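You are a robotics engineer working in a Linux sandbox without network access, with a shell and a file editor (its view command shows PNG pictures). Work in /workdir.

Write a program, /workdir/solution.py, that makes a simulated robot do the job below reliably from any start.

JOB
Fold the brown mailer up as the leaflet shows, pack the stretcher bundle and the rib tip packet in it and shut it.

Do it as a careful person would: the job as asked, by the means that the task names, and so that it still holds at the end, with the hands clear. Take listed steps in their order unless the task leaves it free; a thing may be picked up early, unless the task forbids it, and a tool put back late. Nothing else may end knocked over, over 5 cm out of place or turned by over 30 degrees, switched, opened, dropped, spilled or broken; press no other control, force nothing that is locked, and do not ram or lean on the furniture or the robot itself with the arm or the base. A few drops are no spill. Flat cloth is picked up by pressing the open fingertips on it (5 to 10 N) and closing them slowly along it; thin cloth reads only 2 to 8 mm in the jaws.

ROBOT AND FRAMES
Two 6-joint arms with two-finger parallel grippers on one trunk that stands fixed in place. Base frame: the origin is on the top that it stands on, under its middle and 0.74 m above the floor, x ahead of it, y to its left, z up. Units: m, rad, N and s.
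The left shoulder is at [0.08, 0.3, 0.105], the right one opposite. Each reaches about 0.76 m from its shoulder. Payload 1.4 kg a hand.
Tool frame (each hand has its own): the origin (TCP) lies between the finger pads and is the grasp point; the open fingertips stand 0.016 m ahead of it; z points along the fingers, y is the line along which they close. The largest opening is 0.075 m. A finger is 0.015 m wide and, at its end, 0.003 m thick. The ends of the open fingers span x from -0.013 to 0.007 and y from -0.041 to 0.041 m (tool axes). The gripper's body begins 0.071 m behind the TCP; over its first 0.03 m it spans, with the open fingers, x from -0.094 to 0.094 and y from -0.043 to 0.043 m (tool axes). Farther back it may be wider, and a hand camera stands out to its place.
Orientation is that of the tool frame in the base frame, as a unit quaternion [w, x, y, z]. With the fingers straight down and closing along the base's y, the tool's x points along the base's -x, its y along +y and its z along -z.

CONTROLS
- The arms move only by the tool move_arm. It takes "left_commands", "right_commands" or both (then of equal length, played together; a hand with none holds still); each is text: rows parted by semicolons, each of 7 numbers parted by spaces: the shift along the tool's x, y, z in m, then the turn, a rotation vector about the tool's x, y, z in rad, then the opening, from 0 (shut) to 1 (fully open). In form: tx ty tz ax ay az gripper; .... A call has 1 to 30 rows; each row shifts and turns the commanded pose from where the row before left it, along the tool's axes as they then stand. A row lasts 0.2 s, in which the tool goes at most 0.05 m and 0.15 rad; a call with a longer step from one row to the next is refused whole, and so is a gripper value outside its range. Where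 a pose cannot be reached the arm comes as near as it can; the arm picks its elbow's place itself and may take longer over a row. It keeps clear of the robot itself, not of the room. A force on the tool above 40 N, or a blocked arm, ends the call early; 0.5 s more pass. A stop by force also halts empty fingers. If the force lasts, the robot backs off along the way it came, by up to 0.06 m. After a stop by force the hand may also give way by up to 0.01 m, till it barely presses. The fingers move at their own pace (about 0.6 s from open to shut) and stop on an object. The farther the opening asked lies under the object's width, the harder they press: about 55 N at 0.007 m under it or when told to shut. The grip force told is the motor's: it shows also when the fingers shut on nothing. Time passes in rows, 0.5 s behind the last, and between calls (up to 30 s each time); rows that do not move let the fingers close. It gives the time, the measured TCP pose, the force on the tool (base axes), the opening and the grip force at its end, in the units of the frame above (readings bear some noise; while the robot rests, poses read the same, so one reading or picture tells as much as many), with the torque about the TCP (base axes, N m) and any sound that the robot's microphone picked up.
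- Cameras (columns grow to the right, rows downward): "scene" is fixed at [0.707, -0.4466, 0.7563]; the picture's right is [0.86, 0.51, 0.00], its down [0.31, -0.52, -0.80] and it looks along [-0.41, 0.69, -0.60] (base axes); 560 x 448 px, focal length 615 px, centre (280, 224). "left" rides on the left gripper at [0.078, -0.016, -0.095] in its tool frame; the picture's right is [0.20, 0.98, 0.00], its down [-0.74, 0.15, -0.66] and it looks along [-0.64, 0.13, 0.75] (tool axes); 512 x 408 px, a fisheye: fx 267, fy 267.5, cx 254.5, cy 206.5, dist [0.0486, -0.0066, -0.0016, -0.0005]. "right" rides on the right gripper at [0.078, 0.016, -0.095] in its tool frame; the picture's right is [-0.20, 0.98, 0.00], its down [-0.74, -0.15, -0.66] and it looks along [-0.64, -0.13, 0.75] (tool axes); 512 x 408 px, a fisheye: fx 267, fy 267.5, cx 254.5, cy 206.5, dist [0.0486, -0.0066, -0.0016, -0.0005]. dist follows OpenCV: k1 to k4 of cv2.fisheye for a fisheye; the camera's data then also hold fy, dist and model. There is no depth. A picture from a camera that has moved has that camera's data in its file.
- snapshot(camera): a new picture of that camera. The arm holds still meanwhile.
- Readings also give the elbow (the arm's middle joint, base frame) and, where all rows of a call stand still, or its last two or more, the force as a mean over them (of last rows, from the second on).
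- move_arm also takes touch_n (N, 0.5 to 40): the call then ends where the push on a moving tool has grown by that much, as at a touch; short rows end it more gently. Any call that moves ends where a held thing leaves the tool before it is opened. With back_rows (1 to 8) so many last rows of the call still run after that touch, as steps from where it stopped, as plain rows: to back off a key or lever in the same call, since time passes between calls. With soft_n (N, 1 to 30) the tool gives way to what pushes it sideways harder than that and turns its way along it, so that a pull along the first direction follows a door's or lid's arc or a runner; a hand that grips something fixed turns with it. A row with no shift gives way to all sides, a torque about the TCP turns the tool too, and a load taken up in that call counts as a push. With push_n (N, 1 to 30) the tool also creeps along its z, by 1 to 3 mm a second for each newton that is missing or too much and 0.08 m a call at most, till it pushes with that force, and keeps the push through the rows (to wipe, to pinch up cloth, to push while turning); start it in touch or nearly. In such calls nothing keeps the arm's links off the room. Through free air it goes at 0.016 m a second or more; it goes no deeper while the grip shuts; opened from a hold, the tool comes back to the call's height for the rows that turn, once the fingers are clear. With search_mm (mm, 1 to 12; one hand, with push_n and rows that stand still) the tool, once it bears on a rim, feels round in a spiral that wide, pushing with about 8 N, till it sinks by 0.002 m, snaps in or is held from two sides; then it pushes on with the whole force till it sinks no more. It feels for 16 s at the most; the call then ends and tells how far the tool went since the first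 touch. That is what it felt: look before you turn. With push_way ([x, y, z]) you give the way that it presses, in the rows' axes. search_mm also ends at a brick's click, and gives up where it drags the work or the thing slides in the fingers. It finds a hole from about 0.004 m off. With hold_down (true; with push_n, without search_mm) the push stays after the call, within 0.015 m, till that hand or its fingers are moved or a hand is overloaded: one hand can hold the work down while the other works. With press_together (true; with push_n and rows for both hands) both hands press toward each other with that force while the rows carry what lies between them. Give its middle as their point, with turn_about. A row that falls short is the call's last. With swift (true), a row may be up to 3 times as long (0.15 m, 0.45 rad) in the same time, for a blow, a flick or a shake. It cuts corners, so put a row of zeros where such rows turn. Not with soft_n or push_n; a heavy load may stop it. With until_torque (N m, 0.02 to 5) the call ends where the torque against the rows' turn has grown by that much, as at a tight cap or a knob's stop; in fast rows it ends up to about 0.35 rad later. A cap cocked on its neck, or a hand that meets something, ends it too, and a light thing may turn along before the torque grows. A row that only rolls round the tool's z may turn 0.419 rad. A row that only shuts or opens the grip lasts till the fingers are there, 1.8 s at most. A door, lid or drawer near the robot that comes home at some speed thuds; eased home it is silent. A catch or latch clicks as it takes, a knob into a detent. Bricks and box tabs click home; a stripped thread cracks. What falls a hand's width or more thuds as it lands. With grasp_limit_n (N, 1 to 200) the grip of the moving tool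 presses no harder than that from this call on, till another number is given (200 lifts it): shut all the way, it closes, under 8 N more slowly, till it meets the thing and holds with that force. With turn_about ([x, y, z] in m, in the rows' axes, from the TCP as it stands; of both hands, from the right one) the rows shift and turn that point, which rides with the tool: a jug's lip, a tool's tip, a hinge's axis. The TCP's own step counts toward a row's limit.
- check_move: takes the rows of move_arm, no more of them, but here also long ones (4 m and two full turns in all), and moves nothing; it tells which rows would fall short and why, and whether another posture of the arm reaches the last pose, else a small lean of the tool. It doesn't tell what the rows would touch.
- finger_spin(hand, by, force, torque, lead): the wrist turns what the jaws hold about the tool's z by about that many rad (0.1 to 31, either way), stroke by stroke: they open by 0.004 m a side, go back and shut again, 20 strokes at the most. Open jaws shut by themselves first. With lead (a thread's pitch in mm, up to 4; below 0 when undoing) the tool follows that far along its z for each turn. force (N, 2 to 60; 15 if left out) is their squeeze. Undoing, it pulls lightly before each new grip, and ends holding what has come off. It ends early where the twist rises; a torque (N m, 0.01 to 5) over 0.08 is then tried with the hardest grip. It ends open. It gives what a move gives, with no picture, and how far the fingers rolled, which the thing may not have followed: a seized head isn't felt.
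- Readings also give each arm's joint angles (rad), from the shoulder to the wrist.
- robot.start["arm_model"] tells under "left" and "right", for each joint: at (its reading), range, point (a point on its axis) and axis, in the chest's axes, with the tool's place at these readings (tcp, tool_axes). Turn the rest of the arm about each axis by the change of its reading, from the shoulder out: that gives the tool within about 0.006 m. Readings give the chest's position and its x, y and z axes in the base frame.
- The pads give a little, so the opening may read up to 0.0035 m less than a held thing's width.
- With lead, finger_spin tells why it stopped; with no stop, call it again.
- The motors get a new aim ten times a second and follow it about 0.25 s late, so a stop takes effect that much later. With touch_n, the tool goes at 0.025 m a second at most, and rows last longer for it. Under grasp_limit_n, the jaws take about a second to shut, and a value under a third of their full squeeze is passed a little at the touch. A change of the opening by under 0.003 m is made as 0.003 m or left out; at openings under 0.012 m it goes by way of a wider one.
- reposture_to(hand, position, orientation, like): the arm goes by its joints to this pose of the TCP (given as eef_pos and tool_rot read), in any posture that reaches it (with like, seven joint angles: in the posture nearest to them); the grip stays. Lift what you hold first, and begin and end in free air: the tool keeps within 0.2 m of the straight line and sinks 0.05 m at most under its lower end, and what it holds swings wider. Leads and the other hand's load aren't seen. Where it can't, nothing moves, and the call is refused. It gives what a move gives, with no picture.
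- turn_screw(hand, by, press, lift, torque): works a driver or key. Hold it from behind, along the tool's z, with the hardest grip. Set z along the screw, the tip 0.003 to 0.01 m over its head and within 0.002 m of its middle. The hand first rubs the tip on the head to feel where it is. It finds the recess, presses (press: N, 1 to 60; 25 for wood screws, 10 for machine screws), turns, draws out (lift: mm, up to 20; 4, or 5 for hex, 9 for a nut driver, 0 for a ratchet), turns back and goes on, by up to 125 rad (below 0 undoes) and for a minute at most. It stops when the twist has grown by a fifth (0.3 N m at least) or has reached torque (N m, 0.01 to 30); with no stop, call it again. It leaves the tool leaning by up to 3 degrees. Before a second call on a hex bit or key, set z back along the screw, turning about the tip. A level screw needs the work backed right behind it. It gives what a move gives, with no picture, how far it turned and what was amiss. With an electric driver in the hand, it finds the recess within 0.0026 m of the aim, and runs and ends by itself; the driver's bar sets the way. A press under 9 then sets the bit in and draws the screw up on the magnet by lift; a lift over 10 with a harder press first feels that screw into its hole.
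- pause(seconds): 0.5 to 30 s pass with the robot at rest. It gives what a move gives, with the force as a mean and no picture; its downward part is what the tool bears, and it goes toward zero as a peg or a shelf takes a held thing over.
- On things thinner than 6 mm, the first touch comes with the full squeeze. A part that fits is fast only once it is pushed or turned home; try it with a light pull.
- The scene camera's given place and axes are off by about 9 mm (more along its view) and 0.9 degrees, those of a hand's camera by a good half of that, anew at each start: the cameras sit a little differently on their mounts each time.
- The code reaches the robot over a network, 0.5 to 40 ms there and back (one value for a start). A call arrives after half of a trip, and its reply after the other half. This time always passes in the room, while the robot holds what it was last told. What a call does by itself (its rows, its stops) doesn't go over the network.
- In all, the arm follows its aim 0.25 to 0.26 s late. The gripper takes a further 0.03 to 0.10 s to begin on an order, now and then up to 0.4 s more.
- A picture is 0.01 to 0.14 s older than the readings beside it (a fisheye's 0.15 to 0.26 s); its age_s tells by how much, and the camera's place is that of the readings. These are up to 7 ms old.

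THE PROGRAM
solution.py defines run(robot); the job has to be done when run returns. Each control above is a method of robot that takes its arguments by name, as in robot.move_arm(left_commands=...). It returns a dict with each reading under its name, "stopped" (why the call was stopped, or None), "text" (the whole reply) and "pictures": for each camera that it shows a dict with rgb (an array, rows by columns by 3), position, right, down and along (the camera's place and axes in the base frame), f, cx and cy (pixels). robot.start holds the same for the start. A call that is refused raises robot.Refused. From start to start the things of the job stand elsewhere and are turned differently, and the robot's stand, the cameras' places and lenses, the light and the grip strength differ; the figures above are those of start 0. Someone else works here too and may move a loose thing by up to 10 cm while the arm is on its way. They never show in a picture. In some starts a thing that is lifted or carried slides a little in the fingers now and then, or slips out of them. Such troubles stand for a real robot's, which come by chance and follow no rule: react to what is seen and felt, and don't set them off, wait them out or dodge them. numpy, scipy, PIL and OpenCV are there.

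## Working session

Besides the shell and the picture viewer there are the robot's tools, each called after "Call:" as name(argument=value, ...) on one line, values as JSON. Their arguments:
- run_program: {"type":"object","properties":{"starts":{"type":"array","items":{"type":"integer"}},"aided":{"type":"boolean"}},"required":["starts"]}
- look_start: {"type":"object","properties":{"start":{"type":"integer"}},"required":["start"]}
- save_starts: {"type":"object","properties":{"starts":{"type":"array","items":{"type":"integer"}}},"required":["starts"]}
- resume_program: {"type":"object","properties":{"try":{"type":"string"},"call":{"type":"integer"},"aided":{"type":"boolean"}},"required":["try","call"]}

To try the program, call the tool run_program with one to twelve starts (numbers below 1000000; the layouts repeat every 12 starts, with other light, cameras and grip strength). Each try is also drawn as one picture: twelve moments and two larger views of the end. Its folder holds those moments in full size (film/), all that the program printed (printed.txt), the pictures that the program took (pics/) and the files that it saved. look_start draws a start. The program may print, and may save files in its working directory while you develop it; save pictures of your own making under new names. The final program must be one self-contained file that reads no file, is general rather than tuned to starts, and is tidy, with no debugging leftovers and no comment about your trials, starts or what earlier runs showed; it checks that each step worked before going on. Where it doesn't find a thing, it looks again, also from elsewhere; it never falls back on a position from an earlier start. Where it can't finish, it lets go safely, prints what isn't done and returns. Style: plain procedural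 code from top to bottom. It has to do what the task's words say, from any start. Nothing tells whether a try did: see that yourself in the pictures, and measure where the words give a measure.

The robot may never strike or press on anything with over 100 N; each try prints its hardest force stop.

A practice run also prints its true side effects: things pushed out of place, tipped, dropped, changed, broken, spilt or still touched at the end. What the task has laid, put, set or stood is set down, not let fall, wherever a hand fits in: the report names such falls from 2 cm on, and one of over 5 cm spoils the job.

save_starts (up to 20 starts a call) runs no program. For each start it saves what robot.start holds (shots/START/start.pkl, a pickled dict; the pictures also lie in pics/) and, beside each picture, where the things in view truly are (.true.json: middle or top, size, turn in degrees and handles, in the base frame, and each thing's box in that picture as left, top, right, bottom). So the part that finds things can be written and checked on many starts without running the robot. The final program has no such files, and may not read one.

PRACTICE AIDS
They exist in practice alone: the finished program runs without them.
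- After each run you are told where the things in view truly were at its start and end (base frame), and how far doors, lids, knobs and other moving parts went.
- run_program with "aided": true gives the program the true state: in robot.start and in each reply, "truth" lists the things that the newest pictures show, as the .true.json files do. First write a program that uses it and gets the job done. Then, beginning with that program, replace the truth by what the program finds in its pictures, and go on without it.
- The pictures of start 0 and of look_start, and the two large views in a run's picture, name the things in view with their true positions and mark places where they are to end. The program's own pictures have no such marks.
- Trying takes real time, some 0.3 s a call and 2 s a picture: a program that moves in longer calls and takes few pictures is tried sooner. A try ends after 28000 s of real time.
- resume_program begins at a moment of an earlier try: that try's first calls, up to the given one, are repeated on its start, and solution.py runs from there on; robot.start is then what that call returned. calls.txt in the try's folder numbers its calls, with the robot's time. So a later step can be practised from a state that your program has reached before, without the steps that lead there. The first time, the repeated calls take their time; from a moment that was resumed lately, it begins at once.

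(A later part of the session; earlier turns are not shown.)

```bash
cd /workdir && cat src/10_arm.py src/20_box.py
```

```text
"""Fold the mailer, pack the two goods in it and shut it."""
from collections import namedtuple
from types import SimpleNamespace

import cv2
import numpy as np
from scipy.optimize import least_squares
from scipy.spatial.transform import Rotation

rad, deg = np.radians, np.degrees
SIDE = {'left': 1, 'right': -1}
OTHER = {'left': 'right', 'right': 'left'}
X, Y, Z = np.eye(3)
ZERO = np.zeros(3)
G = SimpleNamespace()       # what the program knows about the robot and the room


class Failed(Exception):
    """A step did not work."""


# ---------------------------------------------------------------- geometry

def V(*values):
    return np.array(values, float)


def unit(v):
    return v / (np.linalg.norm(v, axis=-1, keepdims=True) + 1e-12)


def sind(a):
    return np.sin(rad(a))


def cosd(a):
    return np.cos(rad(a))


def Rx(a):
    c, s = np.cos(a), np.sin(a)
    return np.array([[1, 0, 0], [0, c, -s], [0, s, c]])


def Ry(a):
    c, s = np.cos(a), np.sin(a)
    return np.array([[c, 0, s], [0, 1, 0], [-s, 0, c]])


def Rz(a):
    c, s = np.cos(a), np.sin(a)
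    return np.array([[c, -s, 0], [s, c, 0], [0, 0, 1]])


def turn_of(R):
    return Rotation.from_matrix(R).as_rotvec()


def turned(v):
    return Rotation.from_rotvec(v).as_matrix()


def frame(z, y):
    """Tool axes with the fingers along z, closing as nearly along y as they can."""
    z = unit(z)
    y = unit(y - z * (y @ z))
    return np.column_stack([np.cross(y, z), y, z])


def downward(heading, lean=0, toward=None):
    """Fingers down, the camera's side facing away from `heading`; the tips lean `toward` a heading (degrees)."""
    toward = heading if toward is None else toward
    return turned(rad(lean) * V(sind(toward), -cosd(toward), 0)) @ Rz(rad(heading)) @ Ry(np.pi)


# ---------------------------------------------------------------- the arms

JOINT_LOW = V(-2.583, -1.536, 0.035, -1.536, 0.035, -2.059)
JOINT_HIGH = V(3.019, 2.059, 3.054, 1.536, 3.107, 2.059)
STIFFNESS = V(80, 80, 80, 10, 11, 10)       # N m / rad
UPPER_ARM, FOREARM, WRIST, HAND = 0.264, V(-0.06, 0, 0.245), 0.074, V(0.044, 0, 0.1663)
TIP = V(0.002, 0, 0.015)                    # the shut fingers' end, in the tool frame


def foot(h):
    return V(0.06, 0.3 * SIDE[h], 0.105)


def links(h, q):
    """Each joint's point and axis, and the tool's pose."""
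    s = SIDE[h]
    R1 = Rz(-s * q[0])
    R2 = R1 @ Ry(q[1])
    R3 = R2 @ Ry(q[2])
    R4 = R3 @ Ry(q[3])
    R5 = R4 @ Rx(-s * (q[4] - np.pi / 2))
    R6 = R5 @ Rz(-s * q[5])
    p2 = foot(h) + 0.02 * R1[:, 0]
    p3 = p2 + UPPER_ARM * R2[:, 2]
    p4 = p3 + R3 @ FOREARM
    p5 = p4 + WRIST * R4[:, 2]
    axes = [-s * Z, R2[:, 1], R2[:, 1], R2[:, 1], -s * R4[:, 0], -s * R6[:, 2]]
    return np.array([foot(h), p2, p3, p4, p5, p5]), np.array(axes), p5 + R6 @ HAND, R6


def fk(h, q):
    return links(h, q)[2:]


def ik(h, p, R):
    """The joint angles for a tool pose, and how far they are from their limits."""
    s = SIDE[h]
    d = p - R @ HAND - foot(h)
    yaw = np.arctan2(d[1], d[0])
    M = Rz(-yaw) @ R
    pitch = np.arctan2(M[0, 2], M[2, 2]) % (2 * np.pi)
    M = Ry(-pitch) @ M
    side = np.arctan2(-M[1, 2], M[2, 2])
    M = Rx(-side) @ M
    r, z = np.hypot(d[0], d[1]) - 0.02 - WRIST * np.sin(pitch), d[2] - WRIST * np.cos(pitch)
    fore = np.linalg.norm(FOREARM)
    stretch = (r * r + z * z - UPPER_ARM ** 2 - fore ** 2) / (2 * UPPER_ARM * fore)
    bend = np.arccos(np.clip(stretch, -1, 1))
    q2 = np.arctan2(r, z) - np.arctan2(fore * np.sin(bend), UPPER_ARM + fore * np.cos(bend))
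    q3 = bend + np.arctan2(-FOREARM[0], FOREARM[2])
    q = V(-s * yaw, q2, q3, pitch - q2 - q3, np.pi / 2 - s * side, -s * np.arctan2(M[1, 0], M[0, 0]))
    return q, min((q - JOINT_LOW).min(), (JOINT_HIGH - q).min(), 2 * (0.97 - stretch))


def balls(h, q):
    """The arm as a set of balls: middle and radius."""
    points, axes, p, R = links(h, q)
    elbow, wrist = points[2], points[3]
    found = [[*(elbow + (wrist - elbow) * t), 0.05] for t in (0, 0.25, 0.5, 0.75)]
    found += [[*wrist, 0.042], [*(points[4] + 0.068 * SIDE[h] * axes[4]), 0.043]]
    for x, z, radius in ((-44, -170, 40), (-44, -125, 36), (-70, -85, 46), (-20, -85, 46), (84, -105, 22),
                         (35, -110, 15), (-25, -45, 32), (-3, -5, 18)):
        found.append([*(p + R @ V(x, 0, z) / 1000), radius / 1000])
    return np.array(found)


def room(h, aim):
    """How much room an arm has at an aim, in m: to its joints' limits, the trunk and both arms' feet."""
    q, spare = ik(h, aim.p, aim.R)
    body = balls(h, q)[4:]
    posts = np.array([(0, 0, 0.045), (*foot(h)[:2], 0.095), (*foot(OTHER[h])[:2], 0.05)])
    gaps = np.linalg.norm(body[:, None, :2] - posts[:, :2], axis=-1) - body[:, 3:] - posts[:, 2]
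    return min(spare / 4, gaps.min())


def apart(left, right):
    """The gap between the two arms at their aims."""
    a, b = (balls(h, ik(h, aim.p, aim.R)[0]) for h, aim in zip(SIDE, (left, right)))
    return (np.linalg.norm(a[:, None, :3] - b[:, :3], axis=-1) - a[:, 3:] - b[:, 3]).min()


def read_pose(h):
    w, x, y, z = G.reply[h + '_tool_rot']
    return np.array(G.reply[h + '_eef_pos']), Rotation.from_quat([x, y, z, w]).as_matrix()


def read_joints(h):
    return ik(h, *read_pose(h))[0]


def tool(h):
    """Where the tool truly is: the joints' readings are off by G.offset."""
    return fk(h, read_joints(h) + G.offset[h])


def width(h):
    return G.reply[h + '_width']


# A true tool pose, the opening (None: as it is), and the force and torque that the tool is to exert there.
Aim = namedtuple('Aim', 'p R grip force torque', defaults=(None, ZERO, ZERO))


def orders(h, aim):
    """The joint readings to ask for, such that the soft arm stands at the aim under its load."""
    q = ik(h, aim.p, aim.R)[0]
    points, axes, _, _ = links(h, q)
    load = (axes * (np.cross(aim.p - points, aim.force) + aim.torque)).sum(1)
    return q + load / STIFFNESS - G.offset[h]


def between(a, b, t):
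    def mix(u, v):
        return u + (v - u) * t
    return Aim(mix(a.p, b.p), a.R @ turned(t * turn_of(a.R.T @ b.R)), b.grip,
               mix(a.force, b.force), mix(a.torque, b.torque))


def rows_needed(a, b, step):
    """How many rows take pose a to pose b, at `step` m or 3 * `step` rad a row."""
    far = max(np.linalg.norm(b[0] - a[0]), np.linalg.norm(turn_of(a[1].T @ b[1])) / 3)
    return max(1, int(np.ceil(far / step)))


def play(tracks, **options):
    """Send each hand's list of aims as rows. Returns False where a touch ended them early."""
    plan = []
    now = dict(G.command)
    for aims in zip(*tracks.values()):
        poses = {h: fk(h, orders(h, aim)) for h, aim in zip(tracks, aims)}
        n = max(rows_needed(now[h], poses[h], 0.047) for h in tracks)
        for i in range(1, n + 1):
            plan.append({h: between(Aim(*now[h]), Aim(*poses[h], aim.grip), i / n) for h, aim in zip(tracks, aims)})
        now.update(poses)
    for first in range(0, len(plan), 30):
        rows = {h: [] for h in tracks}
        for row in plan[first:first + 30]:
            for h, aim in row.items():
                p, R = G.command[h]
                G.command[h] = aim.p, aim.R
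                G.grip[h] = G.grip[h] if aim.grip is None else aim.grip
                values = [*R.T @ (aim.p - p), *turn_of(R.T @ aim.R), G.grip[h]]
                rows[h].append(' '.join('%.6f' % v for v in values))
        G.reply = G.robot.move_arm(**{h + '_commands': ';'.join(rows[h]) for h in rows}, **options)
        trouble = G.reply['stopped'] or next((v for k, v in G.reply.items() if 'reach' in k), None)
        if trouble:
            for h in tracks:
                G.command[h], G.aim[h] = read_pose(h), Aim(*tool(h))
            if 'touch_n' in options and G.reply['stopped']:
                return False
            raise Failed('a move ended early: %s' % trouble)
    for h in tracks:
        G.aim[h] = tracks[h][-1]._replace(grip=None)
    return True


def move(step=0.04, options={}, **ways):
    """Take one hand or both along straight lines through their aims (equally many for both)."""
    tracks = {h: [] for h in ways}
    last = dict(G.aim)
    for aims in zip(*ways.values()):
        n = max(rows_needed(last[h], aim, step) for h, aim in zip(ways, aims))
        for h, aim in zip(ways, aims):
            tracks[h] += [between(last[h], aim, (i + 1) / n) for i in range(n)]
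            last[h] = aim
    return play(tracks, **options)


def go(h, *aims, step=0.04, **options):
    return move(step, options, **{h: aims})


def swing(h, *aims):
    """Go through free air by the joints, which avoids their limits on the way."""
    track, last = [], G.aim[h]
    for aim in aims:
        a, b = ik(h, last.p, last.R)[0], ik(h, aim.p, aim.R)[0]
        n = max(1, int(np.ceil(np.abs(b - a).max() / 0.1)))
        track += [Aim(*fk(h, a + (b - a) * (i + 1) / n), aim.grip) for i in range(n)]
        last = aim
    play({h: track})


def set_grip(h, opening, **options):
    play({h: [G.aim[h]._replace(grip=opening)]}, **options)


def shifted(aim, by):
    return aim._replace(p=aim.p + by)


def backed(aim, distance):
    """The aim drawn back along its fingers."""
    return shifted(aim, -distance * aim.R[:, 2])


def anchor(h, aim):
    """Go to an aim in free air in a way that also tells exactly what the arm's command is."""
    p, R = fk(h, orders(h, aim))
    x, y, z, w = Rotation.from_matrix(R).as_quat().tolist()
    G.reply = G.robot.reposture_to(hand=h, position=p.tolist(), orientation=[w, x, y, z])
    G.command[h], G.aim[h] = (p, R), aim._replace(grip=None)


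def for_hand(h, p, R):
    """Poses are written for the right hand; the left one takes their mirror image."""
    M = np.diag([1.0, -SIDE[h], 1.0])
    return M @ p, M @ R @ M


def parked(h):
    return Aim(*for_hand(h, V(0.24, -0.52, 0.13), downward(-45)))


# ---------------------------------------------------------------- the mailer's shape
# Its frame: the origin under the middle of the bottom, x toward the front wall, z up. Sizes in mm.

CARD = 0.003
Panel = namedtuple('Panel', 'parent point axis outline')


def cut_panels():
    ear = [(55.5, 97.3), (114, 97.3), (114, 100), (111.5, 126), (96, 145.3), (59, 145.3), (55.5, 141)]
    notch = [(116.5 - 11 * cosd(a), 11 * sind(a)) for a in range(-90, 91, 30)]
    tuck = [(-222, 86.5), (-262, 86.5), (-271, 84), (-277.5, 77.5), (-280, 68.5)]
    wing = [(-218, 89.4), (-120, 89.4), (-123, 108), (-132, 125), (-146, 138), (-164, 145), (-198, 145)]

    def oblong(x0, x1, y0, y1):
        return [(x0, y0), (x1, y0), (x1, y1), (x0, y1)]

    def mirrored(outline, x, y):
        return [(x * a, y * b) for a, b in outline[::x * y]]

    cuts = {'bottom': (None, (0, 0), Z, oblong(-54, 54, -100.7, 100.7)),
            'front': ('bottom', (54, 0), -Y, [(54, 97.3), (54, -97.3), (116.5, -97.3)] + notch + [(116.5, 97.3)]),
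            'back': ('bottom', (-54, 0), Y, oblong(-117, -54, -97.3, 97.3)),
            'lid': ('back', (-117, 0), Y, oblong(-222, -117, -89.4, 89.4)),
            'tuck': ('lid', (-222, 0), Y, tuck + mirrored(tuck, 1, -1))}
    for h, s in SIDE.items():
        for name, parent, y, outline in (('front ear', 'front', 97.3, ear),
                                         ('back ear', 'back', 97.3, mirrored(ear, -1, 1)),
                                         ('outer', 'bottom', 100.7, oblong(-54, 54, 100.7, 163.7)),
                                         ('top', h + ' outer', 163.7, oblong(-54, 54, 163.7, 170.7)),
                                         ('inner', h + ' top', 170.7, oblong(-50, 50, 170.7, 231)),
                                         ('wing', 'lid', 89.4, wing)):
            cuts[h + ' ' + name] = (parent, (0, s * y), s * X, mirrored(outline, 1, s))
    return {name: Panel(parent, V(*point, 500 * CARD) / 1000, axis, np.array(outline) / 1000)
            for name, (parent, point, axis, outline) in cuts.items()}


PANELS = cut_panels()


def panel_poses(box, folds):
    """Each panel's turn and shift out of the flat blank's frame, for a box pose and fold angles in degrees."""
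    poses = {}
    for name, panel in PANELS.items():
        p, R = poses.get(panel.parent, box)
        fold = turned(panel.axis * rad(folds.get(name, 0)))
        poses[name] = p + R @ (panel.point - fold @ panel.point), R @ fold
    return poses


def inside(outline, points):
    a, b = outline[:, None], np.roll(outline, -1, 0)[:, None]
    x, y = points[:, 0], points[:, 1]
    cross = a[..., 0] + (y - a[..., 1]) * (b[..., 0] - a[..., 0]) / (b[..., 1] - a[..., 1] + 1e-12)
    return (((a[..., 1] > y) != (b[..., 1] > y)) & (x < cross)).sum(0) % 2 == 1


def rim_points(step=0.004):
    """Points along every panel's rim: the panel's number, the place and the way outward."""
    found = []
    for k, panel in enumerate(PANELS.values()):
        for a, b in zip(panel.outline, np.roll(panel.outline, -1, 0)):
            n, (u, v) = max(1, int(np.linalg.norm(b - a) / step)), unit(b - a)
            found += [(k, [*(a + (b - a) * (i + 0.5) / n), CARD / 2], [v, -u, 0]) for i in range(n)]
    return [np.array(column) for column in zip(*found)]


RIM_PANEL, RIM_POINT, RIM_OUT = rim_points()


def first_hit(poses, eye, rays):
    """The number of the panel that each ray meets first (-1: none), and how far away."""
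    nearest, which = np.full(len(rays), 9.0), np.full(len(rays), -1)
    for k, (name, (p, R)) in enumerate(poses.items()):
        o, d = (eye - p) @ R, rays @ R
        s = (CARD / 2 - o[2]) / np.where(np.abs(d[:, 2]) < 1e-9, 1e-9, d[:, 2])
        hit = (s > 0) & (s < nearest) & inside(PANELS[name].outline, o[:2] + s[:, None] * d[:, :2])
        nearest[hit], which[hit] = s[hit], k
    return which, nearest


def placed(h, x, y, heading):
    """A pose of the mailer on the table, written for work with the right hand."""
    return for_hand(h, V(x, y, 0), Rz(rad(heading)))


def on_box(h, point, R, grip=None, force=ZERO, torque=ZERO, tip=ZERO, box=None):
    """The aim that puts the tool's point `tip` at a point (mm) of the mailer's frame, written for the right hand."""
    p, B = G.box if box is None else box
    M = np.diag([1.0, -SIDE[h], 1.0])
    point, R = for_hand(h, np.asarray(point, float) / 1000 - R @ tip, R)
    return Aim(p + B @ point, B @ R, grip, B @ M @ force, -SIDE[h] * B @ M @ torque)
```

```bash
cd /workdir && cat src/30_see.py src/40_start.py
```

```text
# ---------------------------------------------------------------- seeing

def project(view, points):
    """Pixel places of points in the base frame."""
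    cam = view.camera
    x, y, z = np.moveaxis((points - view.p) @ view.R, -1, 0)
    if 'dist' not in cam:
        z = np.maximum(z, 1e-3)
        return np.stack([cam['cx'] + cam['f'] * x / z, cam['cy'] + cam['f'] * y / z], -1)
    r = np.hypot(x, y) + 1e-12
    angle = np.arctan2(r, z)
    bent = angle * np.polyval([*cam['dist'][::-1], 1], np.minimum(angle, 1.45) ** 2) + 10 * (angle > 1.45)
    return np.stack([cam['cx'] + cam['f'] * bent * x / r, cam['cy'] + cam['fy'] * bent * y / r], -1)


def sample(image, pixels):
    pixels = pixels.astype(np.float32)
    return cv2.remap(image, pixels[..., 0], pixels[..., 1], cv2.INTER_LINEAR, borderValue=0)


def view_of(camera, pose=None):
    """A picture with its camera's place; without a pose, the one that the robot tells."""
    p, R = pose or (np.array(camera['position']), np.column_stack([camera['right'], camera['down'], camera['along']]))
    return SimpleNamespace(camera=camera, p=p, R=R, rgb=cv2.GaussianBlur(camera['rgb'].astype(np.float32), (0, 0), 0.7))


def look(name):
    camera = G.robot.snapshot(camera=name)['pictures'][name]
    if name == 'scene':
        return view_of(camera, G.scene)
    (p, R), (shift, turn) = tool(name), G.mount[name]
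    return view_of(camera, (p + R @ shift, R @ turn))


def redness(rgb):
    """Above zero for card, below for the green table."""
    return (rgb[..., 0] - rgb[..., 1]) / (rgb.sum(-1) + 30)


def from_above(view, height=0.0, cell=0.0025):
    """The picture redrawn as a map of a level plane, and each of its cells' places."""
    x, y = np.meshgrid(np.arange(-0.2, 0.65, cell), np.arange(-0.8, 0.85, cell), indexing='ij')
    points = np.stack([x, y, np.full_like(x, height)], -1)
    return sample(view.rgb, project(view, points)), points


FINGER_RIM = np.array([(7, 15, -33), (7, 6.6, -14), (7, 3.7, 1), (7, 2.4, 9), (6, 1.9, 14.5), (5, 1.2, 15.9),
                       (4, 0.3, 15.6), (-4, 0, 15.3), (-9.5, 0, 11), (-13, 0, 6.8), (-21, 0, -3), (-30, 0, -15.5)]) / 1000


def find_mount(h, camera):
    """Where a hand's camera sits in its tool frame, from the outline of the open fingers."""
    view = view_of(camera)
    p, R = read_pose(h)
    p0, R0 = view.p, view.R = R.T @ (view.p - p), R.T @ view.R
    light = view.rgb.max(2) + 15
    points, ahead, sides = [], [], []
    for s in (-1, 1):
        rim = FINGER_RIM * [1, s, 1] + [0, s * width(h) / 2, 0]
        for a, b in zip(rim[:-1], rim[1:]):
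            n = int(np.clip(np.linalg.norm(b - a) / 0.003, 2, 5))
            points += [a + (b - a) * (i + 0.5) / n for i in range(n)]
            ahead += [1e-4 * unit(b - a)] * n
            sides += [[s]] * n
    points = np.array(points)
    out = unit(project(view, points + ahead) - project(view, points))[:, ::-1] * [-1, 1] * sides
    grid = np.arange(-0.012, 0.0121, 0.001)
    shifts = np.stack(np.meshgrid(grid, grid, 1.5 * grid[::3]), -1).reshape(-1, 3) @ R0.T
    pixels = project(view, points - shifts[:, None])
    contrast = np.log((sample(light, pixels + 2 * out) + 1) / (sample(light, pixels - 2 * out) + 1))
    change = np.r_[shifts[np.clip(contrast, -0.1, 0.35).mean(1).argmax()], ZERO]

    def seen(change):
        view.p, view.R = p0 + change[:3], turned(change[3:]) @ R0
        return project(view, points)

    for span in (4, 3, 2, 2):
        pixels, steps = seen(change), np.arange(-span - 1, span + 1.01, 0.25)
        profile = sample(light, pixels[:, None] + steps[:, None] * out[:, None])
        rise = profile[:, 8:] - profile[:, :-8]
        edge, clear = pixels + steps[4:-4][rise.argmax(1), None] * out, rise.max(1) > 8
        change = least_squares(lambda c: np.r_[softened(((seen(c) - edge) * out).sum(1)[clear], 0.7),
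                                               c[:3] / 0.005, c[3:] / 0.003], change, x_scale=0.001).x
    seen(change)
    return view.p, view.R


def softened(errors, scale):
    """Errors whose squares grow only slowly beyond `scale`."""
    return np.sign(errors) * scale * np.sqrt(np.log1p((errors / scale) ** 2))


def find_table_edge(view):
    rgb, points = from_above(view)
    green = (redness(rgb) < -0.04) & (rgb[..., 1] > rgb[..., 2])
    rows = np.nonzero(green.sum(1) > 15)[0]
    if not len(rows):
        raise Failed('the table is not in view')
    return points[rows.max(), 0, 0]


def search_blank(view, headings=range(0, 360, 3), near=None):
    """The flat blank's pose, to a few mm, and how well it fits (1 at best)."""
    cell = 0.005
    rgb, points = from_above(view, cell=cell)
    red = redness(rgb)
    score = cv2.copyMakeBorder((red > 0.03).astype(np.float32) - (red < -0.03), 64, 64, 64, 64, cv2.BORDER_CONSTANT)
    best = (-2, None)
    for heading in headings:
        shape = np.zeros((129, 129), np.uint8)
        for panel in PANELS.values():
            corners = (panel.outline @ Rz(rad(heading))[:2, :2].T / cell + 64)[:, ::-1]
            cv2.fillPoly(shape, [np.round(corners * 16).astype(np.int32)], 1, shift=4)
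        pattern = 2.0 * shape - cv2.dilate(shape, np.ones((11, 11), np.uint8))
        fits = cv2.matchTemplate(score, pattern.astype(np.float32), cv2.TM_CCORR) / np.abs(pattern).sum()
        if near is not None:
            fits[np.linalg.norm(points - near, axis=-1) > 0.08] = -1
        if fits.max() > best[0]:
            best = fits.max(), (points[np.unravel_index(fits.argmax(), fits.shape)], Rz(rad(heading)))
    return best[1], best[0]


def rim_in_room(poses, index):
    p, R = (np.array(column)[RIM_PANEL[index]] for column in zip(*poses.values()))
    return np.einsum('nij,nj->ni', R, RIM_POINT[index]) + p, np.einsum('nij,nj->ni', R, RIM_OUT[index]), R[:, :, 2]


def trace_outline(view, poses, span):
    """Where the mailer's outline against the table shows, within `span` pixels of where it is expected.

    Gives the rim points' numbers, their steps to the card's corner, the pixels found and the ways outward."""
    points, out, normal = rim_in_room(poses, slice(None))
    away = unit(np.cross(np.cross(normal, out), points - view.p))
    away *= np.sign((away * out).sum(1))[:, None]
    corner = np.sign((away * normal).sum(1))[:, None] * normal * CARD / 2
    points = points + corner
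    free = np.ones(len(points), bool)
    for gap in (0.001, 0.005):
        free &= first_hit(poses, view.p, unit(points + gap * away - view.p))[0] < 0
    index = np.nonzero(free)[0]
    points, away = points[index], away[index]
    pixels = project(view, points)
    along = unit(project(view, points + 0.001 * np.cross(away, unit(points - view.p))) - pixels)
    across = along[:, ::-1] * [-1, 1]
    across *= np.sign(((project(view, points + 0.001 * away) - pixels) * across).sum(1))[:, None]
    steps = np.arange(-span - 3, span + 3.01, 0.5)
    profile = sample(view.rgb, pixels[:, None] + steps[:, None] * across[:, None])
    red, light = redness(profile), np.log(profile[..., 0] + 10)
    drop = (light[:, 4:-8] - light[:, 8:-4]) * ((red[:, :-12] > 0.03) & (red[:, 12:] < -0.03))
    peak = drop.argmax(1)
    good = (drop.max(1) > 0.15) & (peak > 0) & (peak < drop.shape[1] - 1)
    a, b, c = (drop[good, peak[good] + k] for k in (-1, 0, 1))
    offset = steps[6:-6][peak[good]] + 0.5 * np.clip(0.5 * (a - c) / (a - 2 * b + c - 1e-9), -0.5, 0.5)
    return index[good], corner[index[good]], pixels[good] + offset[:, None] * across[good], across[good]


def hangs_on(name, hinge):
    return name is not None and (name == hinge or hangs_on(PANELS[name].parent, hinge))


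ON_TABLE = V(0.03, 0.03, 0.001, 0.004, 0.004, 0.2)      # how far a pose may be off: m and rad
ANYWHERE = V(0.02, 0.02, 0.02, 0.08, 0.08, 0.08)


def fit_mailer(views, box, folds, doubt=ON_TABLE, loose={}, spans=(16, 10, 6, 4, 3)):
    """Refine the mailer's pose, and the folds named in `loose` (with their doubt in degrees), on its outline."""
    prior = np.diag(9 / np.r_[doubt, rad(list(loose.values()))] ** 2)
    swings = np.array([[hangs_on(name, hinge) for hinge in loose] for name in PANELS], float)
    change = np.zeros(len(prior))

    def state():
        return ((box[0] + change[:3], turned(change[3:6]) @ box[1]),
                {**folds, **{name: folds.get(name, 0) + deg(a) for name, a in zip(loose, change[6:])}})

    for span in spans:
        traces = [trace_outline(view, panel_poses(*state()), span) for view in views]
        for _ in range(3):
            poses, slopes, errors = panel_poses(*state()), [], []
            for view, (index, corner, edge, across) in zip(views, traces):
                points = rim_in_room(poses, index)[0] + corner
                pixels = project(view, points)
                slope = np.column_stack([((project(view, points + 1e-5 * e) - pixels) * across).sum(1) / 1e-5
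                                         for e in np.eye(3)])
                columns = [slope, np.cross(points - poses['bottom'][0], slope)]
                for k, name in enumerate(loose):
                    p, R = poses[name]
                    motion = np.cross(R @ PANELS[name].axis, points - p - R @ PANELS[name].point)
                    columns.append(((slope * motion).sum(1) * swings[RIM_PANEL[index], k])[:, None])
                slopes.append(np.hstack(columns))
                errors.append(((pixels - edge) * across).sum(1))
            slopes, errors = np.vstack(slopes), np.concatenate(errors)
            weighed = slopes.T / (1 + (errors / max(0.7, span / 4)) ** 2)
            change -= np.linalg.solve(weighed @ slopes + prior, weighed @ errors + prior @ change)
    box, folds = state()
    return SimpleNamespace(box=box, folds=folds, support=int((np.abs(errors) < 1.2).sum()), traced=len(errors),
                           spread=np.linalg.inv(weighed @ slopes + prior))


def observe(loose={}, doubt=ON_TABLE, cameras=('scene',)):
    """Bring the mailer's pose and folds up to date."""
    found = fit_mailer([look(name) for name in cameras], G.box, G.folds, doubt, loose)
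    if found.support < 50:
        raise Failed('the mailer is not where it should be')
    G.box, G.folds = found.box, found.folds


def find_blank(view, doubt=ON_TABLE):
    box, quality = search_blank(view)
    found = fit_mailer([view], box, {}, doubt, spans=(8, 6, 4, 3, 2))
    if quality < 0.35 or found.support < 60:
        raise Failed('the flat mailer is not in view')
    return found.box


# ---------------------------------------------------------------- getting ready

def heading_of(R):
    return deg(np.arctan2(R[1, 0], R[0, 0]))


def gap_between(a, b):
    """How far apart two poses of the mailer are: m and degrees."""
    return np.linalg.norm(a[0] - b[0]), deg(np.linalg.norm(turn_of(a[1].T @ b[1])))


def wake(robot):
    G.robot, G.reply, G.scene, G.folds = robot, robot.start, None, {}
    G.offset = {h: np.zeros(6) for h in SIDE}
    G.grip = {h: 1.0 for h in SIDE}
    G.command = {h: read_pose(h) for h in SIDE}
    G.aim = {h: Aim(*read_pose(h)) for h in SIDE}
    G.mount = {h: find_mount(h, robot.start['pictures'][h]) for h in SIDE}
    for h in SIDE:
        anchor(h, parked(h))


def in_sight(h, aim, points):
    """Which points a hand's camera would show from an aim, clear of its own gripper."""
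    shift, turn = G.mount[h]
    view = SimpleNamespace(camera=G.robot.start['pictures'][h], p=aim.p + aim.R @ shift, R=aim.R @ turn)
    u, v = project(view, points).T
    return (np.abs(u - 256) < 235) & (v > 15) & (v < 300) & ((v < 200) | (np.abs(u - 256) < 70) | (np.abs(u - 256) > 160))


def survey_aims(h, box, count=6):
    """Poses from which a hand's camera sees much of the blank's outline, in postures as unlike as can be."""
    points, out, _ = rim_in_room(panel_poses(box, {}), slice(None))
    beside = points + 0.005 * out
    outline = points[(first_hit(panel_poses(box, {}), box[0] + Z, unit(beside - box[0] - Z))[0] < 0)
                     & (beside[:, 0] < G.edge - 0.02)]
    random, found = np.random.default_rng(0), []
    for _ in range(2500):
        p = V(random.uniform(0.19, 0.38), box[0][1] + random.uniform(-0.2, 0.2), random.uniform(0.08, 0.14))
        aim = Aim(p, downward(random.uniform(0, 360), random.uniform(0, 35), random.uniform(0, 360)))
        q = ik(h, aim.p, aim.R)[0]
        joints, axes, _, _ = links(h, q)
        if joints[4, 0] > 0.17 and abs(q[0]) < 1.15 and room(h, aim) > 0.035:
            effect = np.hstack([np.cross(axes, p - joints) / 0.0015, axes / 0.007])
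            found.append((in_sight(h, aim, outline).sum(), aim, effect @ effect.T))
    found = sorted(found, key=lambda f: -f[0])[:max(count, len(found) // 4)]
    known, aims = np.eye(6), []
    while found and len(aims) < count:
        _, aim, gain = found.pop(int(np.argmax([np.linalg.slogdet(known + f[2])[1] - sum(
            1 / (0.1 + np.linalg.norm(turn_of(f[1].R.T @ a.R))) for a in aims) for f in found])))
        known = known + gain
        aims.append(aim)
    return aims


def sighting(h, found):
    """A hand's joint readings, the mailer's pose in its tool frame, and the weights for that pose's errors."""
    (p, R), (c, B) = tool(h), found.box
    lever = np.eye(6)
    lever[:3, 3:] = np.cross(np.eye(3), c - p).T
    spread = 16 * found.spread[:6, :6] + lever @ np.diag([0.0015] * 3 + [0.008] * 3) ** 2 @ lever.T
    return h, read_joints(h), R.T @ (c - p), R.T @ B, np.linalg.inv(np.linalg.cholesky(spread))


def survey(box):
    """Look at the blank with both hands."""
    sightings = []
    for h in SIDE:
        for aim in survey_aims(h, box):
            swing(h, aim)
            G.reply = G.robot.pause(seconds=0.5)
            view = look(h)
            guess = search_blank(view, heading_of(box[1]) + np.arange(-9, 10, 3), box[0])[0]
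            found = fit_mailer([view], guess, {}, ANYWHERE, spans=(30, 24, 16, 10, 6, 4, 3, 3))
            if found.support > max(60, 0.7 * found.traced):
                sightings.append(sighting(h, found))
        swing(h, parked(h))
    return sightings


def agree(sightings, box, doubt=0.02):
    """The blank's pose and the joints' offsets with which all sightings agree best."""
    def unpacked(x):
        return (box[0] + V(x[0], x[1], 0), Rz(x[2]) @ box[1]), {'left': x[3:9], 'right': x[9:15]}

    def errors(x):
        (c, B), offset = unpacked(x)
        found = [x[:3] / doubt, x[3:] / 0.03]
        for h, q, point, axes, weights in sightings:
            p, R = fk(h, q + offset[h])
            found.append(softened(weights @ np.r_[p + R @ point - c, turn_of(R @ axes @ B.T)], 3))
        return np.concatenate(found)

    return unpacked(least_squares(errors, np.zeros(15), x_scale=0.01).x)


def calibrate():
    """Find the joints' offsets, the blank's pose and the scene camera's."""
    for _ in range(4):
        G.scene = None
        view = look('scene')
        before, G.edge = find_blank(view, ANYWHERE), find_table_edge(view)
        level = before[0] * [1, 1, 0], Rz(rad(heading_of(before[1])))
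        sightings = survey(level)
        view = look('scene')
        after = find_blank(view, ANYWHERE)
        shift, turn = gap_between(before, after)
        if shift < 0.004 and turn < 1 and all(sum(s[0] == h for s in sightings) >= 3 for h in SIDE):
            break
    else:
        raise Failed('the hands could not see the blank lying still')
    G.box, G.offset = agree(sightings, level)
    G.aim = {h: Aim(*fk(h, ik(h, *G.command[h])[0] + G.offset[h])) for h in SIDE}
    turn = G.box[1] @ after[1].T
    G.scene = view.p, view.R = G.box[0] + turn @ (view.p - after[0]), turn @ view.R
    G.edge = find_table_edge(view)
    G.first = 'right' if G.box[0][1] > 0 else 'left'
```

```bash
cd /workdir && cat src/50_walls.py dev/dbg.py dev/mk
```

```text
# ---------------------------------------------------------------- the front and back walls

def spring(angle):
    """The moment (N m) that bends a long crease to this angle for the first time."""
    return 0.004 * angle + 0.04 * (angle > 0)


def resting(angle):
    """The angle that a crease springs back to."""
    return max(0.0, 0.6 * (angle - 8))


def blend(a, b, t):
    """A pose of the mailer on the way from one to another."""
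    return between(Aim(*a), Aim(*b), float(np.clip(t, 0, 1)))[:2]


PRESS_POINTS = np.array([(x, s * y, 3) for s in (-1, 1) for x, y in
                         ((0, 200), (0, 133), (0, 75), (-35, 85), (85, 75), (-85, 75), (-85, 30), (82, 120), (-82, 120),
                          (-170, 65), (-178, 113))]) / 1000


def pressing(point, R, box):
    return Aim(box[0] + box[1] @ point - R @ TIP, R, 0.0)


def drag_holds(target):
    """For each hand a place to press on the blank and a turn of the tool that leave room all the way to a target."""
    boxes = [blend(G.box, target, t) for t in (0, 0.5, 1)]
    turns = [downward(heading, lean, toward) for heading in range(0, 360, 45)
             for lean, toward in ((0, 0), (20, 0), (20, 70), (20, -70), (15, 140), (15, -140))]
    holds = {h: [] for h in SIDE}
    for point in PRESS_POINTS:
        if max((c + B @ point)[0] for c, B in boxes) < G.edge - 0.025:
            for h in SIDE:
                found = []
                for R in turns:
                    aims = [pressing(point, R, box) for box in boxes]
                    spare = room(h, shifted(aims[0], 0.04 * Z))
                    if spare > 0.03:
                        found.append((min(spare, *(room(h, aim) for aim in aims + [shifted(aims[2], 0.04 * Z)])), point, R, aims))
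                holds[h] += [f for f in sorted(found, key=lambda f: -f[0])[:6] if f[0] > 0.03]
    best = (0, None)
    for left in holds['left']:
        for right in holds['right']:
            span = np.linalg.norm(left[1] - right[1])
            worth = min(left[0], right[0], 0.07) + min(span, 0.3) / 5
            if span > 0.18 and worth > best[0] and all(apart(a, b) > 0.035 for a, b in zip(left[3], right[3])):
                best = worth, {'left': left[1:3], 'right': right[1:3]}
    return best[1]


def drag(holds, target, push=7.0):
    """Press on the flat blank with both hands and slide it to a target."""
    for h in SIDE:
        swing(h, shifted(pressing(*holds[h], G.box), 0.04 * Z))
    move(0.01, **{h: [pressing(*holds[h], G.box)._replace(force=-push * Z)] for h in SIDE})
    st('pressed', *SIDE)
    rub = {h: 0.6 * push * unit(pressing(*holds[h], target).p - G.aim[h].p) for h in SIDE}
    for t in (0.3, 0.6, 0.85, 1, 1):
        aims = {h: pressing(*holds[h], blend(G.box, target, t)) for h in SIDE}
        move(0.012, **{h: [aims[h]._replace(force=rub[h] - push * Z)] for h in SIDE})
        st('drag', *SIDE)
        for h in SIDE:
            rub[h] = np.clip(rub[h] + 150 * (aims[h].p - tool(h)[0]) * [1, 1, 0], -10, 10)
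    move(0.01, **{h: [aims[h]._replace(force=-push * Z / 2), shifted(aims[h], 0.04 * Z)] for h in SIDE})
    for h in SIDE:
        swing(h, parked(h))


def drag_to_edge():
    """Slide the blank until a corner of its front wall stands out over the table's edge."""
    goal = placed(G.first, G.edge - 0.04, 0.14, np.interp(G.edge, (0.3, 0.43), (-43, -52)))
    for attempt in range(7):
        shift, turn = gap_between(G.box, goal)
        print('drag', round(shift, 3), round(turn, 1))
        if shift < 0.012 and turn < 3.5:
            return
        for target in (blend(G.box, goal, share) for share in (1, 0.6, 0.3)):
            holds = drag_holds(target)
            if holds:
                drag(holds, target)
                break
        G.box = find_blank(look('scene'))
    raise Failed('the blank could not be brought to the edge of the table')


def on_front(h, angle, y, lean, grip=None, depth=44, press=0.0, moment=0.0, box=None):
    """The aim that pinches the front wall, standing at `angle`, `depth` mm from its crease."""
    up, inward = V(cosd(angle), 0, sind(angle)), V(-sind(angle), 0, cosd(angle))
    R = frame(sind(lean) * Y - cosd(lean) * up, inward)
    torque = np.cross(-depth / 1000 * up, -press * Z) - moment * Y
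    return on_box(h, V(54, y, 1.5) + depth * up, R, grip, -press * Z, torque, box=box)


def fold_front():
    h = G.first
    pinch = on_front(h, 0, 60, 38, 0.45)
    pinch = pinch._replace(R=pinch.R @ Rz(rad(-4) * SIDE[h]))
    swing(h, shifted(backed(pinch, 0.05), 0.1 * Z))
    go(h, backed(pinch, 0.05), pinch, step=0.02)
    st('at edge', h)
    set_grip(h, 0)
    st('pinched', h)
    home = placed(h, min(0.28, G.edge - 0.04), 0.14, 0)
    for part in (range(5, 45, 5), range(45, 100, 5), range(100, 151, 5)):
        go(h, *(on_front(h, a, 60, 38, press=2 + spring(a) / 0.1, moment=spring(a), box=blend(G.box, home, (a - 40) / 70))
                for a in part), step=0.02)
        st('fold', h)
    G.box = home
    go(h, *(on_front(h, a, 60, 38, press=(a - 80) / 10, moment=(a - 85) / 100) for a in range(145, 84, -10)), step=0.02)
    leave(h)
    G.folds['front'] = 80
    observe({'front': 15})


def on_back_ear(h, angle, grip=None, press=0.0, moment=0.0, box=None):
    """The aim that pinches the hand's own back ear, and the wing beside it, with the back wall at `angle`."""
    up, outward = V(-cosd(angle), 0, sind(angle)), V(-sind(angle), 0, -cosd(angle))
    bent = turned(-rad(np.interp(angle, (115, 150), (0, 14))) * up)
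    R = bent @ frame(sind(57) * Y - cosd(57) * up, outward)
    torque = np.cross(0.035 * Y - 0.046 * up, -press * Z) + moment * Y
    return on_box(h, V(-54, -97, 1.5) + 46 * up - 23 * bent @ Y, R, grip, -press * Z, torque, box=box)


def take_front(h, y, lean):
    """Pinch the standing front wall as a handle."""
    pinch = on_front(h, G.folds['front'], y, lean, 0.5)
    swing(h, backed(pinch, 0.07))
    go(h, pinch, step=0.02)
    set_grip(h, 0)
    st('front taken', h)


def leave(h, distance=0.06):
    """Let go, draw back and park."""
    set_grip(h, 0.45)
    go(h, backed(G.aim[h], distance))
    swing(h, parked(h))


def rolled(h, box, angle, pivot):
    """The mailer with a hand's own side lifted, turned about a line `pivot` mm beyond its middle."""
    point, R = for_hand(h, pivot / 1000 * Y, Rx(-rad(angle)))
    return box[0] + box[1] @ (point - R @ point), box[1] @ R


def work_place():
    return placed(G.first, min(0.29, G.edge - 0.025), 0.125, 8)


def tilt_blank():
    """Tip the blank by its front wall, so that the other hand can get at the back ear."""
    h, g = G.first, OTHER[G.first]
    take_front(g, 0, 25)
    way = [rolled(h, blend(G.box, placed(h, 0.315, 0.135, 12), t), 25 * t, 141) for t in np.linspace(0.2, 1, 5)]
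    go(g, *(on_front(g, G.folds['front'], 0, 25, box=box) for box in way), step=0.015)
    st('raised', g)
    G.box = way[-1]
    observe({'front': 10, 'back': 4, g + ' outer': 15}, ANYWHERE)


def fold_back():
    h, g = G.first, OTHER[G.first]
    pinch = on_back_ear(h, G.folds['back'], 0.5)
    swing(h, backed(pinch, 0.06))
    look(h)
    go(h, pinch, step=0.015)
    st('at ear', h)
    set_grip(h, 0)
    st('pinched', h)
    home = work_place()
    way = [(t, blend(G.box, home, t)) for t in np.linspace(0.2, 1, 5)]
    move(0.015, **{h: [on_back_ear(h, 55 * t, None, 2 * t, spring(55 * t), box) for t, box in way],
                   g: [on_front(g, 80, 0, 25, press=3 * t ** 3, box=box) for t, box in way]})
    st('down', h, g)
    G.box = home
    go(h, on_back_ear(h, 55, None, 6, spring(55)))
    leave(g)
    st('alone', h)
    for part in (range(60, 105, 5), range(105, 156, 5)):
        go(h, *(on_back_ear(h, a, None, 3 + spring(a) / 0.1, spring(a)) for a in part), step=0.02)
        st('fold', h)
        look('scene')
    go(h, *(on_back_ear(h, a, press=(a - 80) / 10, moment=(a - 85) / 100) for a in range(145, 84, -10)), step=0.02)
    leave(h)
    G.folds['back'] = 80
    observe({'back': 15, 'lid': 10})
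# ---- practice wrapper (never in the final program)
import pickle, traceback
D=SimpleNamespace(n=0,truth={},log=[],shots=[])
SHORT={'front':'fw','back':'bw','lid':'l','tuck':'lt','front ear':'fe','back ear':'be','outer':'ow','top':'wt','inner':'iw','wing':'lw'}
LONG={'front':'front wall','back':'back wall','lid':'lid','tuck':'tuck flap','front ear':'front ear','back ear':'back ear','outer':'outer wall','top':'wall top','inner':'inner wall','wing':'lid wing'}
def tname(k):
    s,_,r=k.partition(' ')
    return 'brown mailer '+(OTHER[s]+' '+LONG[r] if s in SIDE else LONG.get(k,''))
def sname(k):
    s,_,r=k.partition(' '); return s[0].upper()+SHORT[r] if s in SIDE else SHORT[k]
def note(r):
    for t in r.get('truth') or []: D.truth[t['name']]=dict(t,n=D.n)
def strip(r): return {k:v for k,v in r.items() if k not in('pictures',)}
class Spy:
    def __init__(s,r): s.r=r; s.start=r.start; s.Refused=r.Refused; note(r.start)
    def __getattr__(s,name):
        def f(**k):
            D.n+=1; r=getattr(s.r,name)(**k); note(r)
            if name=='snapshot':
                c=k['camera']; D.shots.append(dict(n=D.n,name=c,camera=r['pictures'][c],truth=dict(D.truth),state=state(),tag=getattr(D,'tag','')))
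            else:
                D.log.append(dict(n=D.n,name=name,r=strip(r),command=dict(getattr(G,'command',{})),truth=dict(D.truth)))
                for kk,v in r.items():
                    if v and ('reach' in kk or kk=='stopped' or 'sound' in kk or 'heard' in kk): print('  !',D.n,kk,str(v)[:160])
            return r
        return f
def state(): return pickle.loads(pickle.dumps({k:(strip(v) if k=='reply' else {h:tuple(a) for h,a in v.items()} if k=='aim' else v) for k,v in G.__dict__.items() if k!='robot'}))
def true_box():
    m=D.truth['brown mailer']; R=Rz(rad(m['yaw']-90)); A=[];B=[]
    for k in ('front','back','lid','tuck','left outer','right outer','left top','right top','left inner','right inner'):
        t=D.truth.get(tname(k))
        if t and t.get('n')==m.get('n'): A.append(t['axis']); B.append(PANELS[k].axis)
    if m['tilt']>0 and len(A)>1 and np.linalg.matrix_rank(np.array(B))>1: R=Rotation.align_vectors(A,B)[0].as_matrix()
    p=V(*m['centre'])-R@V(0,0,0.0015)+getattr(G,'dbg_shift',0)
    if m['centre'][2]<0.0025: p[2]=0
    return p,R
def true_folds(): return {k:D.truth[tname(k)]['now'] for k in PANELS if k!='bottom' and tname(k) in D.truth}
def use_truth(): G.box=true_box(); G.folds=true_folds()
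def st(tag='',*hands):
    s='%d %s'%(D.n,tag)
    if D.truth:
        c,B=true_box(); s+=' box %d,%d,%d th %.0f'%(*(1000*c).round(),heading_of(B))+(' pitch %.0f roll %.0f'%(-deg(B[2,0]),deg(B[2,1])) if B[2,2]<0.9998 else '')+' |'
        s+=' '.join('%s=%.0f%s'%(sname(k),a,'?'*(D.truth[tname(k)].get('n',0)<D.n)) for k,a in true_folds().items() if abs(a)>1.5)
    for h in hands:
        p,R=tool(h); c,B=true_box() if D.truth else G.box; a=G.aim[h]
        s+=' | %s tip %s err %s %.0fdeg w%.1f'%(h[0],(B.T@(p+R@TIP-c)*1000).round().astype(int),(B.T@(p-a.p)*1000).round().astype(int),deg(np.linalg.norm(turn_of(R@a.R.T))),1000*width(h))
    print(s)
def info():
    chk(); G.dbg_shift=(G.box[0]-true_box()[0])*[1,1,0]; print('edge',round(G.edge,3),G.first,[deg(G.offset[h]).round(1).tolist() for h in SIDE])
def chk():
    c,B=true_box(); print('   est err mm',((G.box[0]-c)*1000).round(1),'deg',deg(turn_of(G.box[1]@B.T)).round(1))
def practice(robot,steps,resume=None):
    robot=Spy(robot)
    try:
        if resume:
            s=pickle.load(open('/workdir/runs/%s.pkl'%resume,'rb')); D.n=s.pop('n'); D.truth={**s.pop('truth'),**D.truth}; G.__dict__.update(s); G.robot=robot
            G.aim={h:Aim(*a) for h,a in G.aim.items()}
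        else: wake(robot)
        for step in steps:
            D.tag=getattr(step,'__name__',''); step()
            pickle.dump(dict(state(),n=D.n,truth=D.truth),open('s%d.pkl'%D.n,'wb')); st('== '+D.tag+' done')
    except Exception: print(traceback.format_exc()[-700:]); st('FAILED','left','right')
    finally: pickle.dump(dict(log=D.log,shots=D.shots),open('log.pkl','wb'))

_observe=observe
def observe(*a,**k):
    """vision, checked against the truth and then replaced by it"""
    try:
        _observe(*a,**k); c,B=true_box(); F=true_folds()
        print('   see: err',((G.box[0]-c)*1000).round().astype(int),deg(turn_of(G.box[1]@B.T)).round().astype(int),' '.join('%s%+.0f'%(sname(n),G.folds.get(n,0)-v) for n,v in F.items() if abs(G.folds.get(n,0)-v)>3))
    except Failed as e: print('   see failed',e)
    if getattr(D,'cheat',True): use_truth()
#!/bin/bash
# practice build: src + dbg + experiment file
cd /workdir; cat src/[1-8]*.py dev/dbg.py "$@" > solution.py; python3 -m py_compile solution.py
```

Call:
resume_program(try="024_start5", call=138, aided=true)

```text
start 5: the program ran to its end; ended at 373 s after 40 calls; force stops 0; side effects: spares box front is still touched; picture: runs/025_start5/film.png
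truly, at the start (base frame, m): brown mailer middle [0.166, 0.118, 0.002], turned 87.0 degrees; stretcher bundle middle [0.071, 0.634, 0.018], turned 77.0 degrees; brown mailer inside top [0.162, 0.118, 0.003], turned 87.0 degrees; rib tip packet middle [0.034, 0.496, 0.019], turned -12.0 degrees; brown mailer right front ear middle [0.258, 0.234, 0.002], turned to -0.0 degrees (shut 90.0, open 0.0); brown mailer right inner wall middle [0.178, 0.319, 0.002], turned to 0.0 degrees (shut 90.0, open 0.0); brown mailer right wall top middle [0.176, 0.285, 0.002], turned to 0.0 degrees (shut 90.0, open 0.0); brown mailer right outer wall middle [0.174, 0.25, 0.002], turned to -0.0 degrees (shut 90.0, open 0.0); brown mailer front wall middle [0.251, 0.113, 0.002], turned to 0.0 degrees (shut 90.0, open 0.0); brown mailer right back ear middle [0.09, 0.244, 0.002], turned to 0.0 degrees (shut 90.0, open 0.0); brown mailer left inner wall middle [0.154, -0.084, 0.002], turned to 0.0 degrees (shut 90.0, open 0.0); brown mailer left front ear middle [0.243, -0.008, 0.002], turned to -0.0 degrees (shut 90.0, open 0.0); brown mailer left wall top middle [0.156, -0.049, 0.002], turned to 0.0 degrees (shut 90.0, open 0.0); brown mailer back wall middle [0.081, 0.123, 0.002], turned to -0.0 degrees (shut 90.0, open 0.0); brown mailer left outer wall middle [0.158, -0.015, 0.002], turned to -0.0 degrees (shut 90.0, open 0.0); brown mailer right lid wing middle [0.004, 0.24, 0.002], turned to 0.0 degrees (shut 90.0, open 0.0)
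truly, at the end (base frame, m): brown mailer middle [0.272, 0.132, 0.003], turned 101.0 degrees; stretcher bundle middle [0.071, 0.634, 0.018], turned 77.0 degrees; brown mailer inside top [0.268, 0.131, 0.004], turned 101.0 degrees; rib tip packet middle [0.034, 0.496, 0.019], turned -12.0 degrees; brown mailer front wall middle [0.325, 0.142, 0.032], turned to 92.6 degrees (shut 90.0, open 0.0); brown mailer right front ear middle [0.305, 0.261, 0.032], turned to -6.2 degrees (shut 90.0, open 0.0); brown mailer right outer wall middle [0.247, 0.262, 0.004], turned to 0.6 degrees (shut 90.0, open 0.0); brown mailer back wall middle [0.206, 0.119, 0.034], turned to 62.7 degrees (shut 90.0, open 0.0); brown mailer right wall top middle [0.241, 0.296, 0.005], turned to 1.2 degrees (shut 90.0, open 0.0); brown mailer right back ear middle [0.183, 0.238, 0.033], turned to -1.2 degrees (shut 90.0, open 0.0); brown mailer left front ear middle [0.32, 0.041, 0.03], turned to 87.9 degrees (shut 90.0, open 0.0); brown mailer right inner wall middle [0.234, 0.33, 0.007], turned to 1.0 degrees (shut 90.0, open 0.0); brown mailer lid middle [0.171, 0.111, 0.109], turned to -0.7 degrees (shut 90.0, open 0.0); brown mailer right lid wing middle [0.149, 0.222, 0.11], turned to -0.9 degrees (shut 90.0, open 0.0); brown mailer left back ear middle [0.247, 0.027, 0.042], turned to 88.0 degrees (shut 90.0, open 0.0); brown mailer left outer wall middle [0.297, 0.002, 0.002], turned to 0.0 degrees (shut 90.0, open 0.0)
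truly, parts that move: brown mailer right front ear turns from 90 (shut) to 0 (open) degrees: -0 at the start, -10.1 to -0 on the way, -6.2 at the end; brown mailer right inner wall turns from 90 (shut) to 0 (open) degrees: 0 at the start, 0 to 5.4 on the way, 1 at the end; brown mailer right wall top turns from 90 (shut) to 0 (open) degrees: 0 at the start, 0 to 6.4 on the way, 1.2 at the end; brown mailer right outer wall turns from 90 (shut) to 0 (open) degrees: -0 at the start, -0 to 10.9 on the way, 0.6 at the end; brown mailer front wall turns from 90 (shut) to 0 (open) degrees: 0 at the start, 0 to 92.8 on the way, 92.6 at the end; brown mailer right back ear turns from 90 (shut) to 0 (open) degrees: 0 at the start, -1.3 to 4 on the way, -1.2 at the end; brown mailer left inner wall turns from 90 (shut) to 0 (open) degrees: 0 at the start, -0.5 to 7.8 on the way, -0.1 at the end; brown mailer left front ear turns from 90 (shut) to 0 (open) degrees: -0 at the start, -6.2 to 159.6 on the way, 87.9 at the end
0.0
   see: err [ 3 -3  3] [-1 -1  1] 
147 == fe done box 255,140,0 th 15 |fw=84 bw=70 Lfe=-6 Rfe=83
   see: err [-2  4  0] [ 0  0 -1] 
151 at ear box 252,139,0 th 32 |fw=83 bw=69 Lfe=-6 Rfe=83 | r tip [ -90 -127   22] err [ 4 -3  4] 1deg w0.0
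152 ear box 252,139,0 th 32 |fw=83 bw=81 Lfe=-6 Rfe=83 Rbe=82 | r tip [ -37 -102   18] err [-4  0  0] 1deg w0.0
153 ear box 252,139,0 th 32 |fw=82 bw=60 Lfe=-6 Rfe=83 Rbe=172 | r tip [-56 -61  16] err [-11   2  -2] 3deg w0.0
   see: err [2 2 0] [0 0 1] Rbe-3
155 == be done box 252,139,0 th 32 |fw=82 bw=60 Lfe=-6 Rfe=83 Rbe=88?
   see: err [0 2 0] [ 0 -1  0] fw-4
159 rolled box 255,139,17 th 10 pitch -0 roll -7 |fw=81 bw=61 Lfe=-6 Low=3 Lwt=3 Rfe=83? Rbe=88? | l tip [59 47 36] err [ 1  0 -2] 1deg w2.4
161 under box 255,157,5 th 11 pitch -1 roll -2 |fw=80 bw=62 Lfe=-6 Low=2 Rfe=83 Rbe=88 Row=3 Rwt=8 Riw=8 | r tip [  14 -227   20] err [ 8 -9 -4] 2deg w0.0
162 level box 261,143,9 th 10 pitch 14 roll 2 |fw=93 bw=62 Lfe=-6 Rfe=83 Rbe=88 | r tip [   5 -204   36] err [ 7 -3 -2] 2deg w0.0 | l tip [51 46 34] err [5 3 2] 2deg w2.4
163 roll box 261,142,9 th 10 pitch 14 roll 2 |fw=93 bw=62 Lfe=-6 Rfe=83 Rbe=88 | r tip [ -10 -181   61] err [-1 -1 -4] 1deg w0.0
164 roll box 262,142,9 th 10 pitch 14 roll 2 |fw=93 bw=62 Lfe=-6 Rfe=83 Rbe=88 | r tip [ -18 -154   84] err [-3  1  1] 2deg w0.0
165 roll box 262,142,9 th 10 pitch 14 roll 2 |fw=92 bw=62 Lfe=-6 Rfe=83 Rbe=88 | r tip [ -21 -125   93] err [-2  2 -1] 2deg w0.0
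166 roll box 263,139,6 th 11 pitch 9 roll 2 |fw=93 bw=62 Lfe=-6 Rfe=83 Rbe=88 | r tip [-14 -88 105] err [-2  7  6] 3deg w0.0
167 roll box 261,135,2 th 11 pitch 2 roll 1 |fw=93 bw=63 Lfe=-6 Rfe=83 Rbe=88 | r tip [  0 -61  98] err [ 0 10  4] 3deg w0.0
168 roll box 261,135,2 th 11 pitch 2 roll 1 |fw=93 bw=63 Lfe=-6 Rfe=83 Rbe=88 | r tip [  1 -88  82] err [ 0 11 -1] 3deg w74.9
169 roll box 261,135,2 th 11 pitch 2 roll 1 |fw=93 bw=63 Lfe=-6 Rfe=83 Rbe=88 | r tip [  2 -90  58] err [ 1 -3 -7] 1deg w74.9
170 roll box 261,135,2 th 11 pitch 2 roll 1 |fw=93 bw=63 Lfe=-6 Rfe=83 Rbe=88 | r tip [   1 -100   30] err [ -1 -10  -5] 3deg w74.9
174 squeezed box 261,135,2 th 11 pitch 2 roll 1 |fw=92 bw=63 Lfe=-6 Rfe=90 Rbe=88 | r tip [  2 -94  29] err [ 2 -4 -4] 1deg w2.4
175 opened box 261,135,2 th 11 pitch 2 roll 1 |fw=93 bw=63 Lfe=-6 Rfe=88 Rbe=88 | r tip [  2 -93  29] err [ 2 -3 -4] 1deg w37.4
   see: err [-3  3 -1] [ 0 -2  0] fw-9 Row+90 Rwt+90 Riw+90
178 == side done box 261,135,2 th 11 pitch 2 roll 1 |fw=93 bw=63 Lfe=-6 Rfe=88 Rbe=88
```

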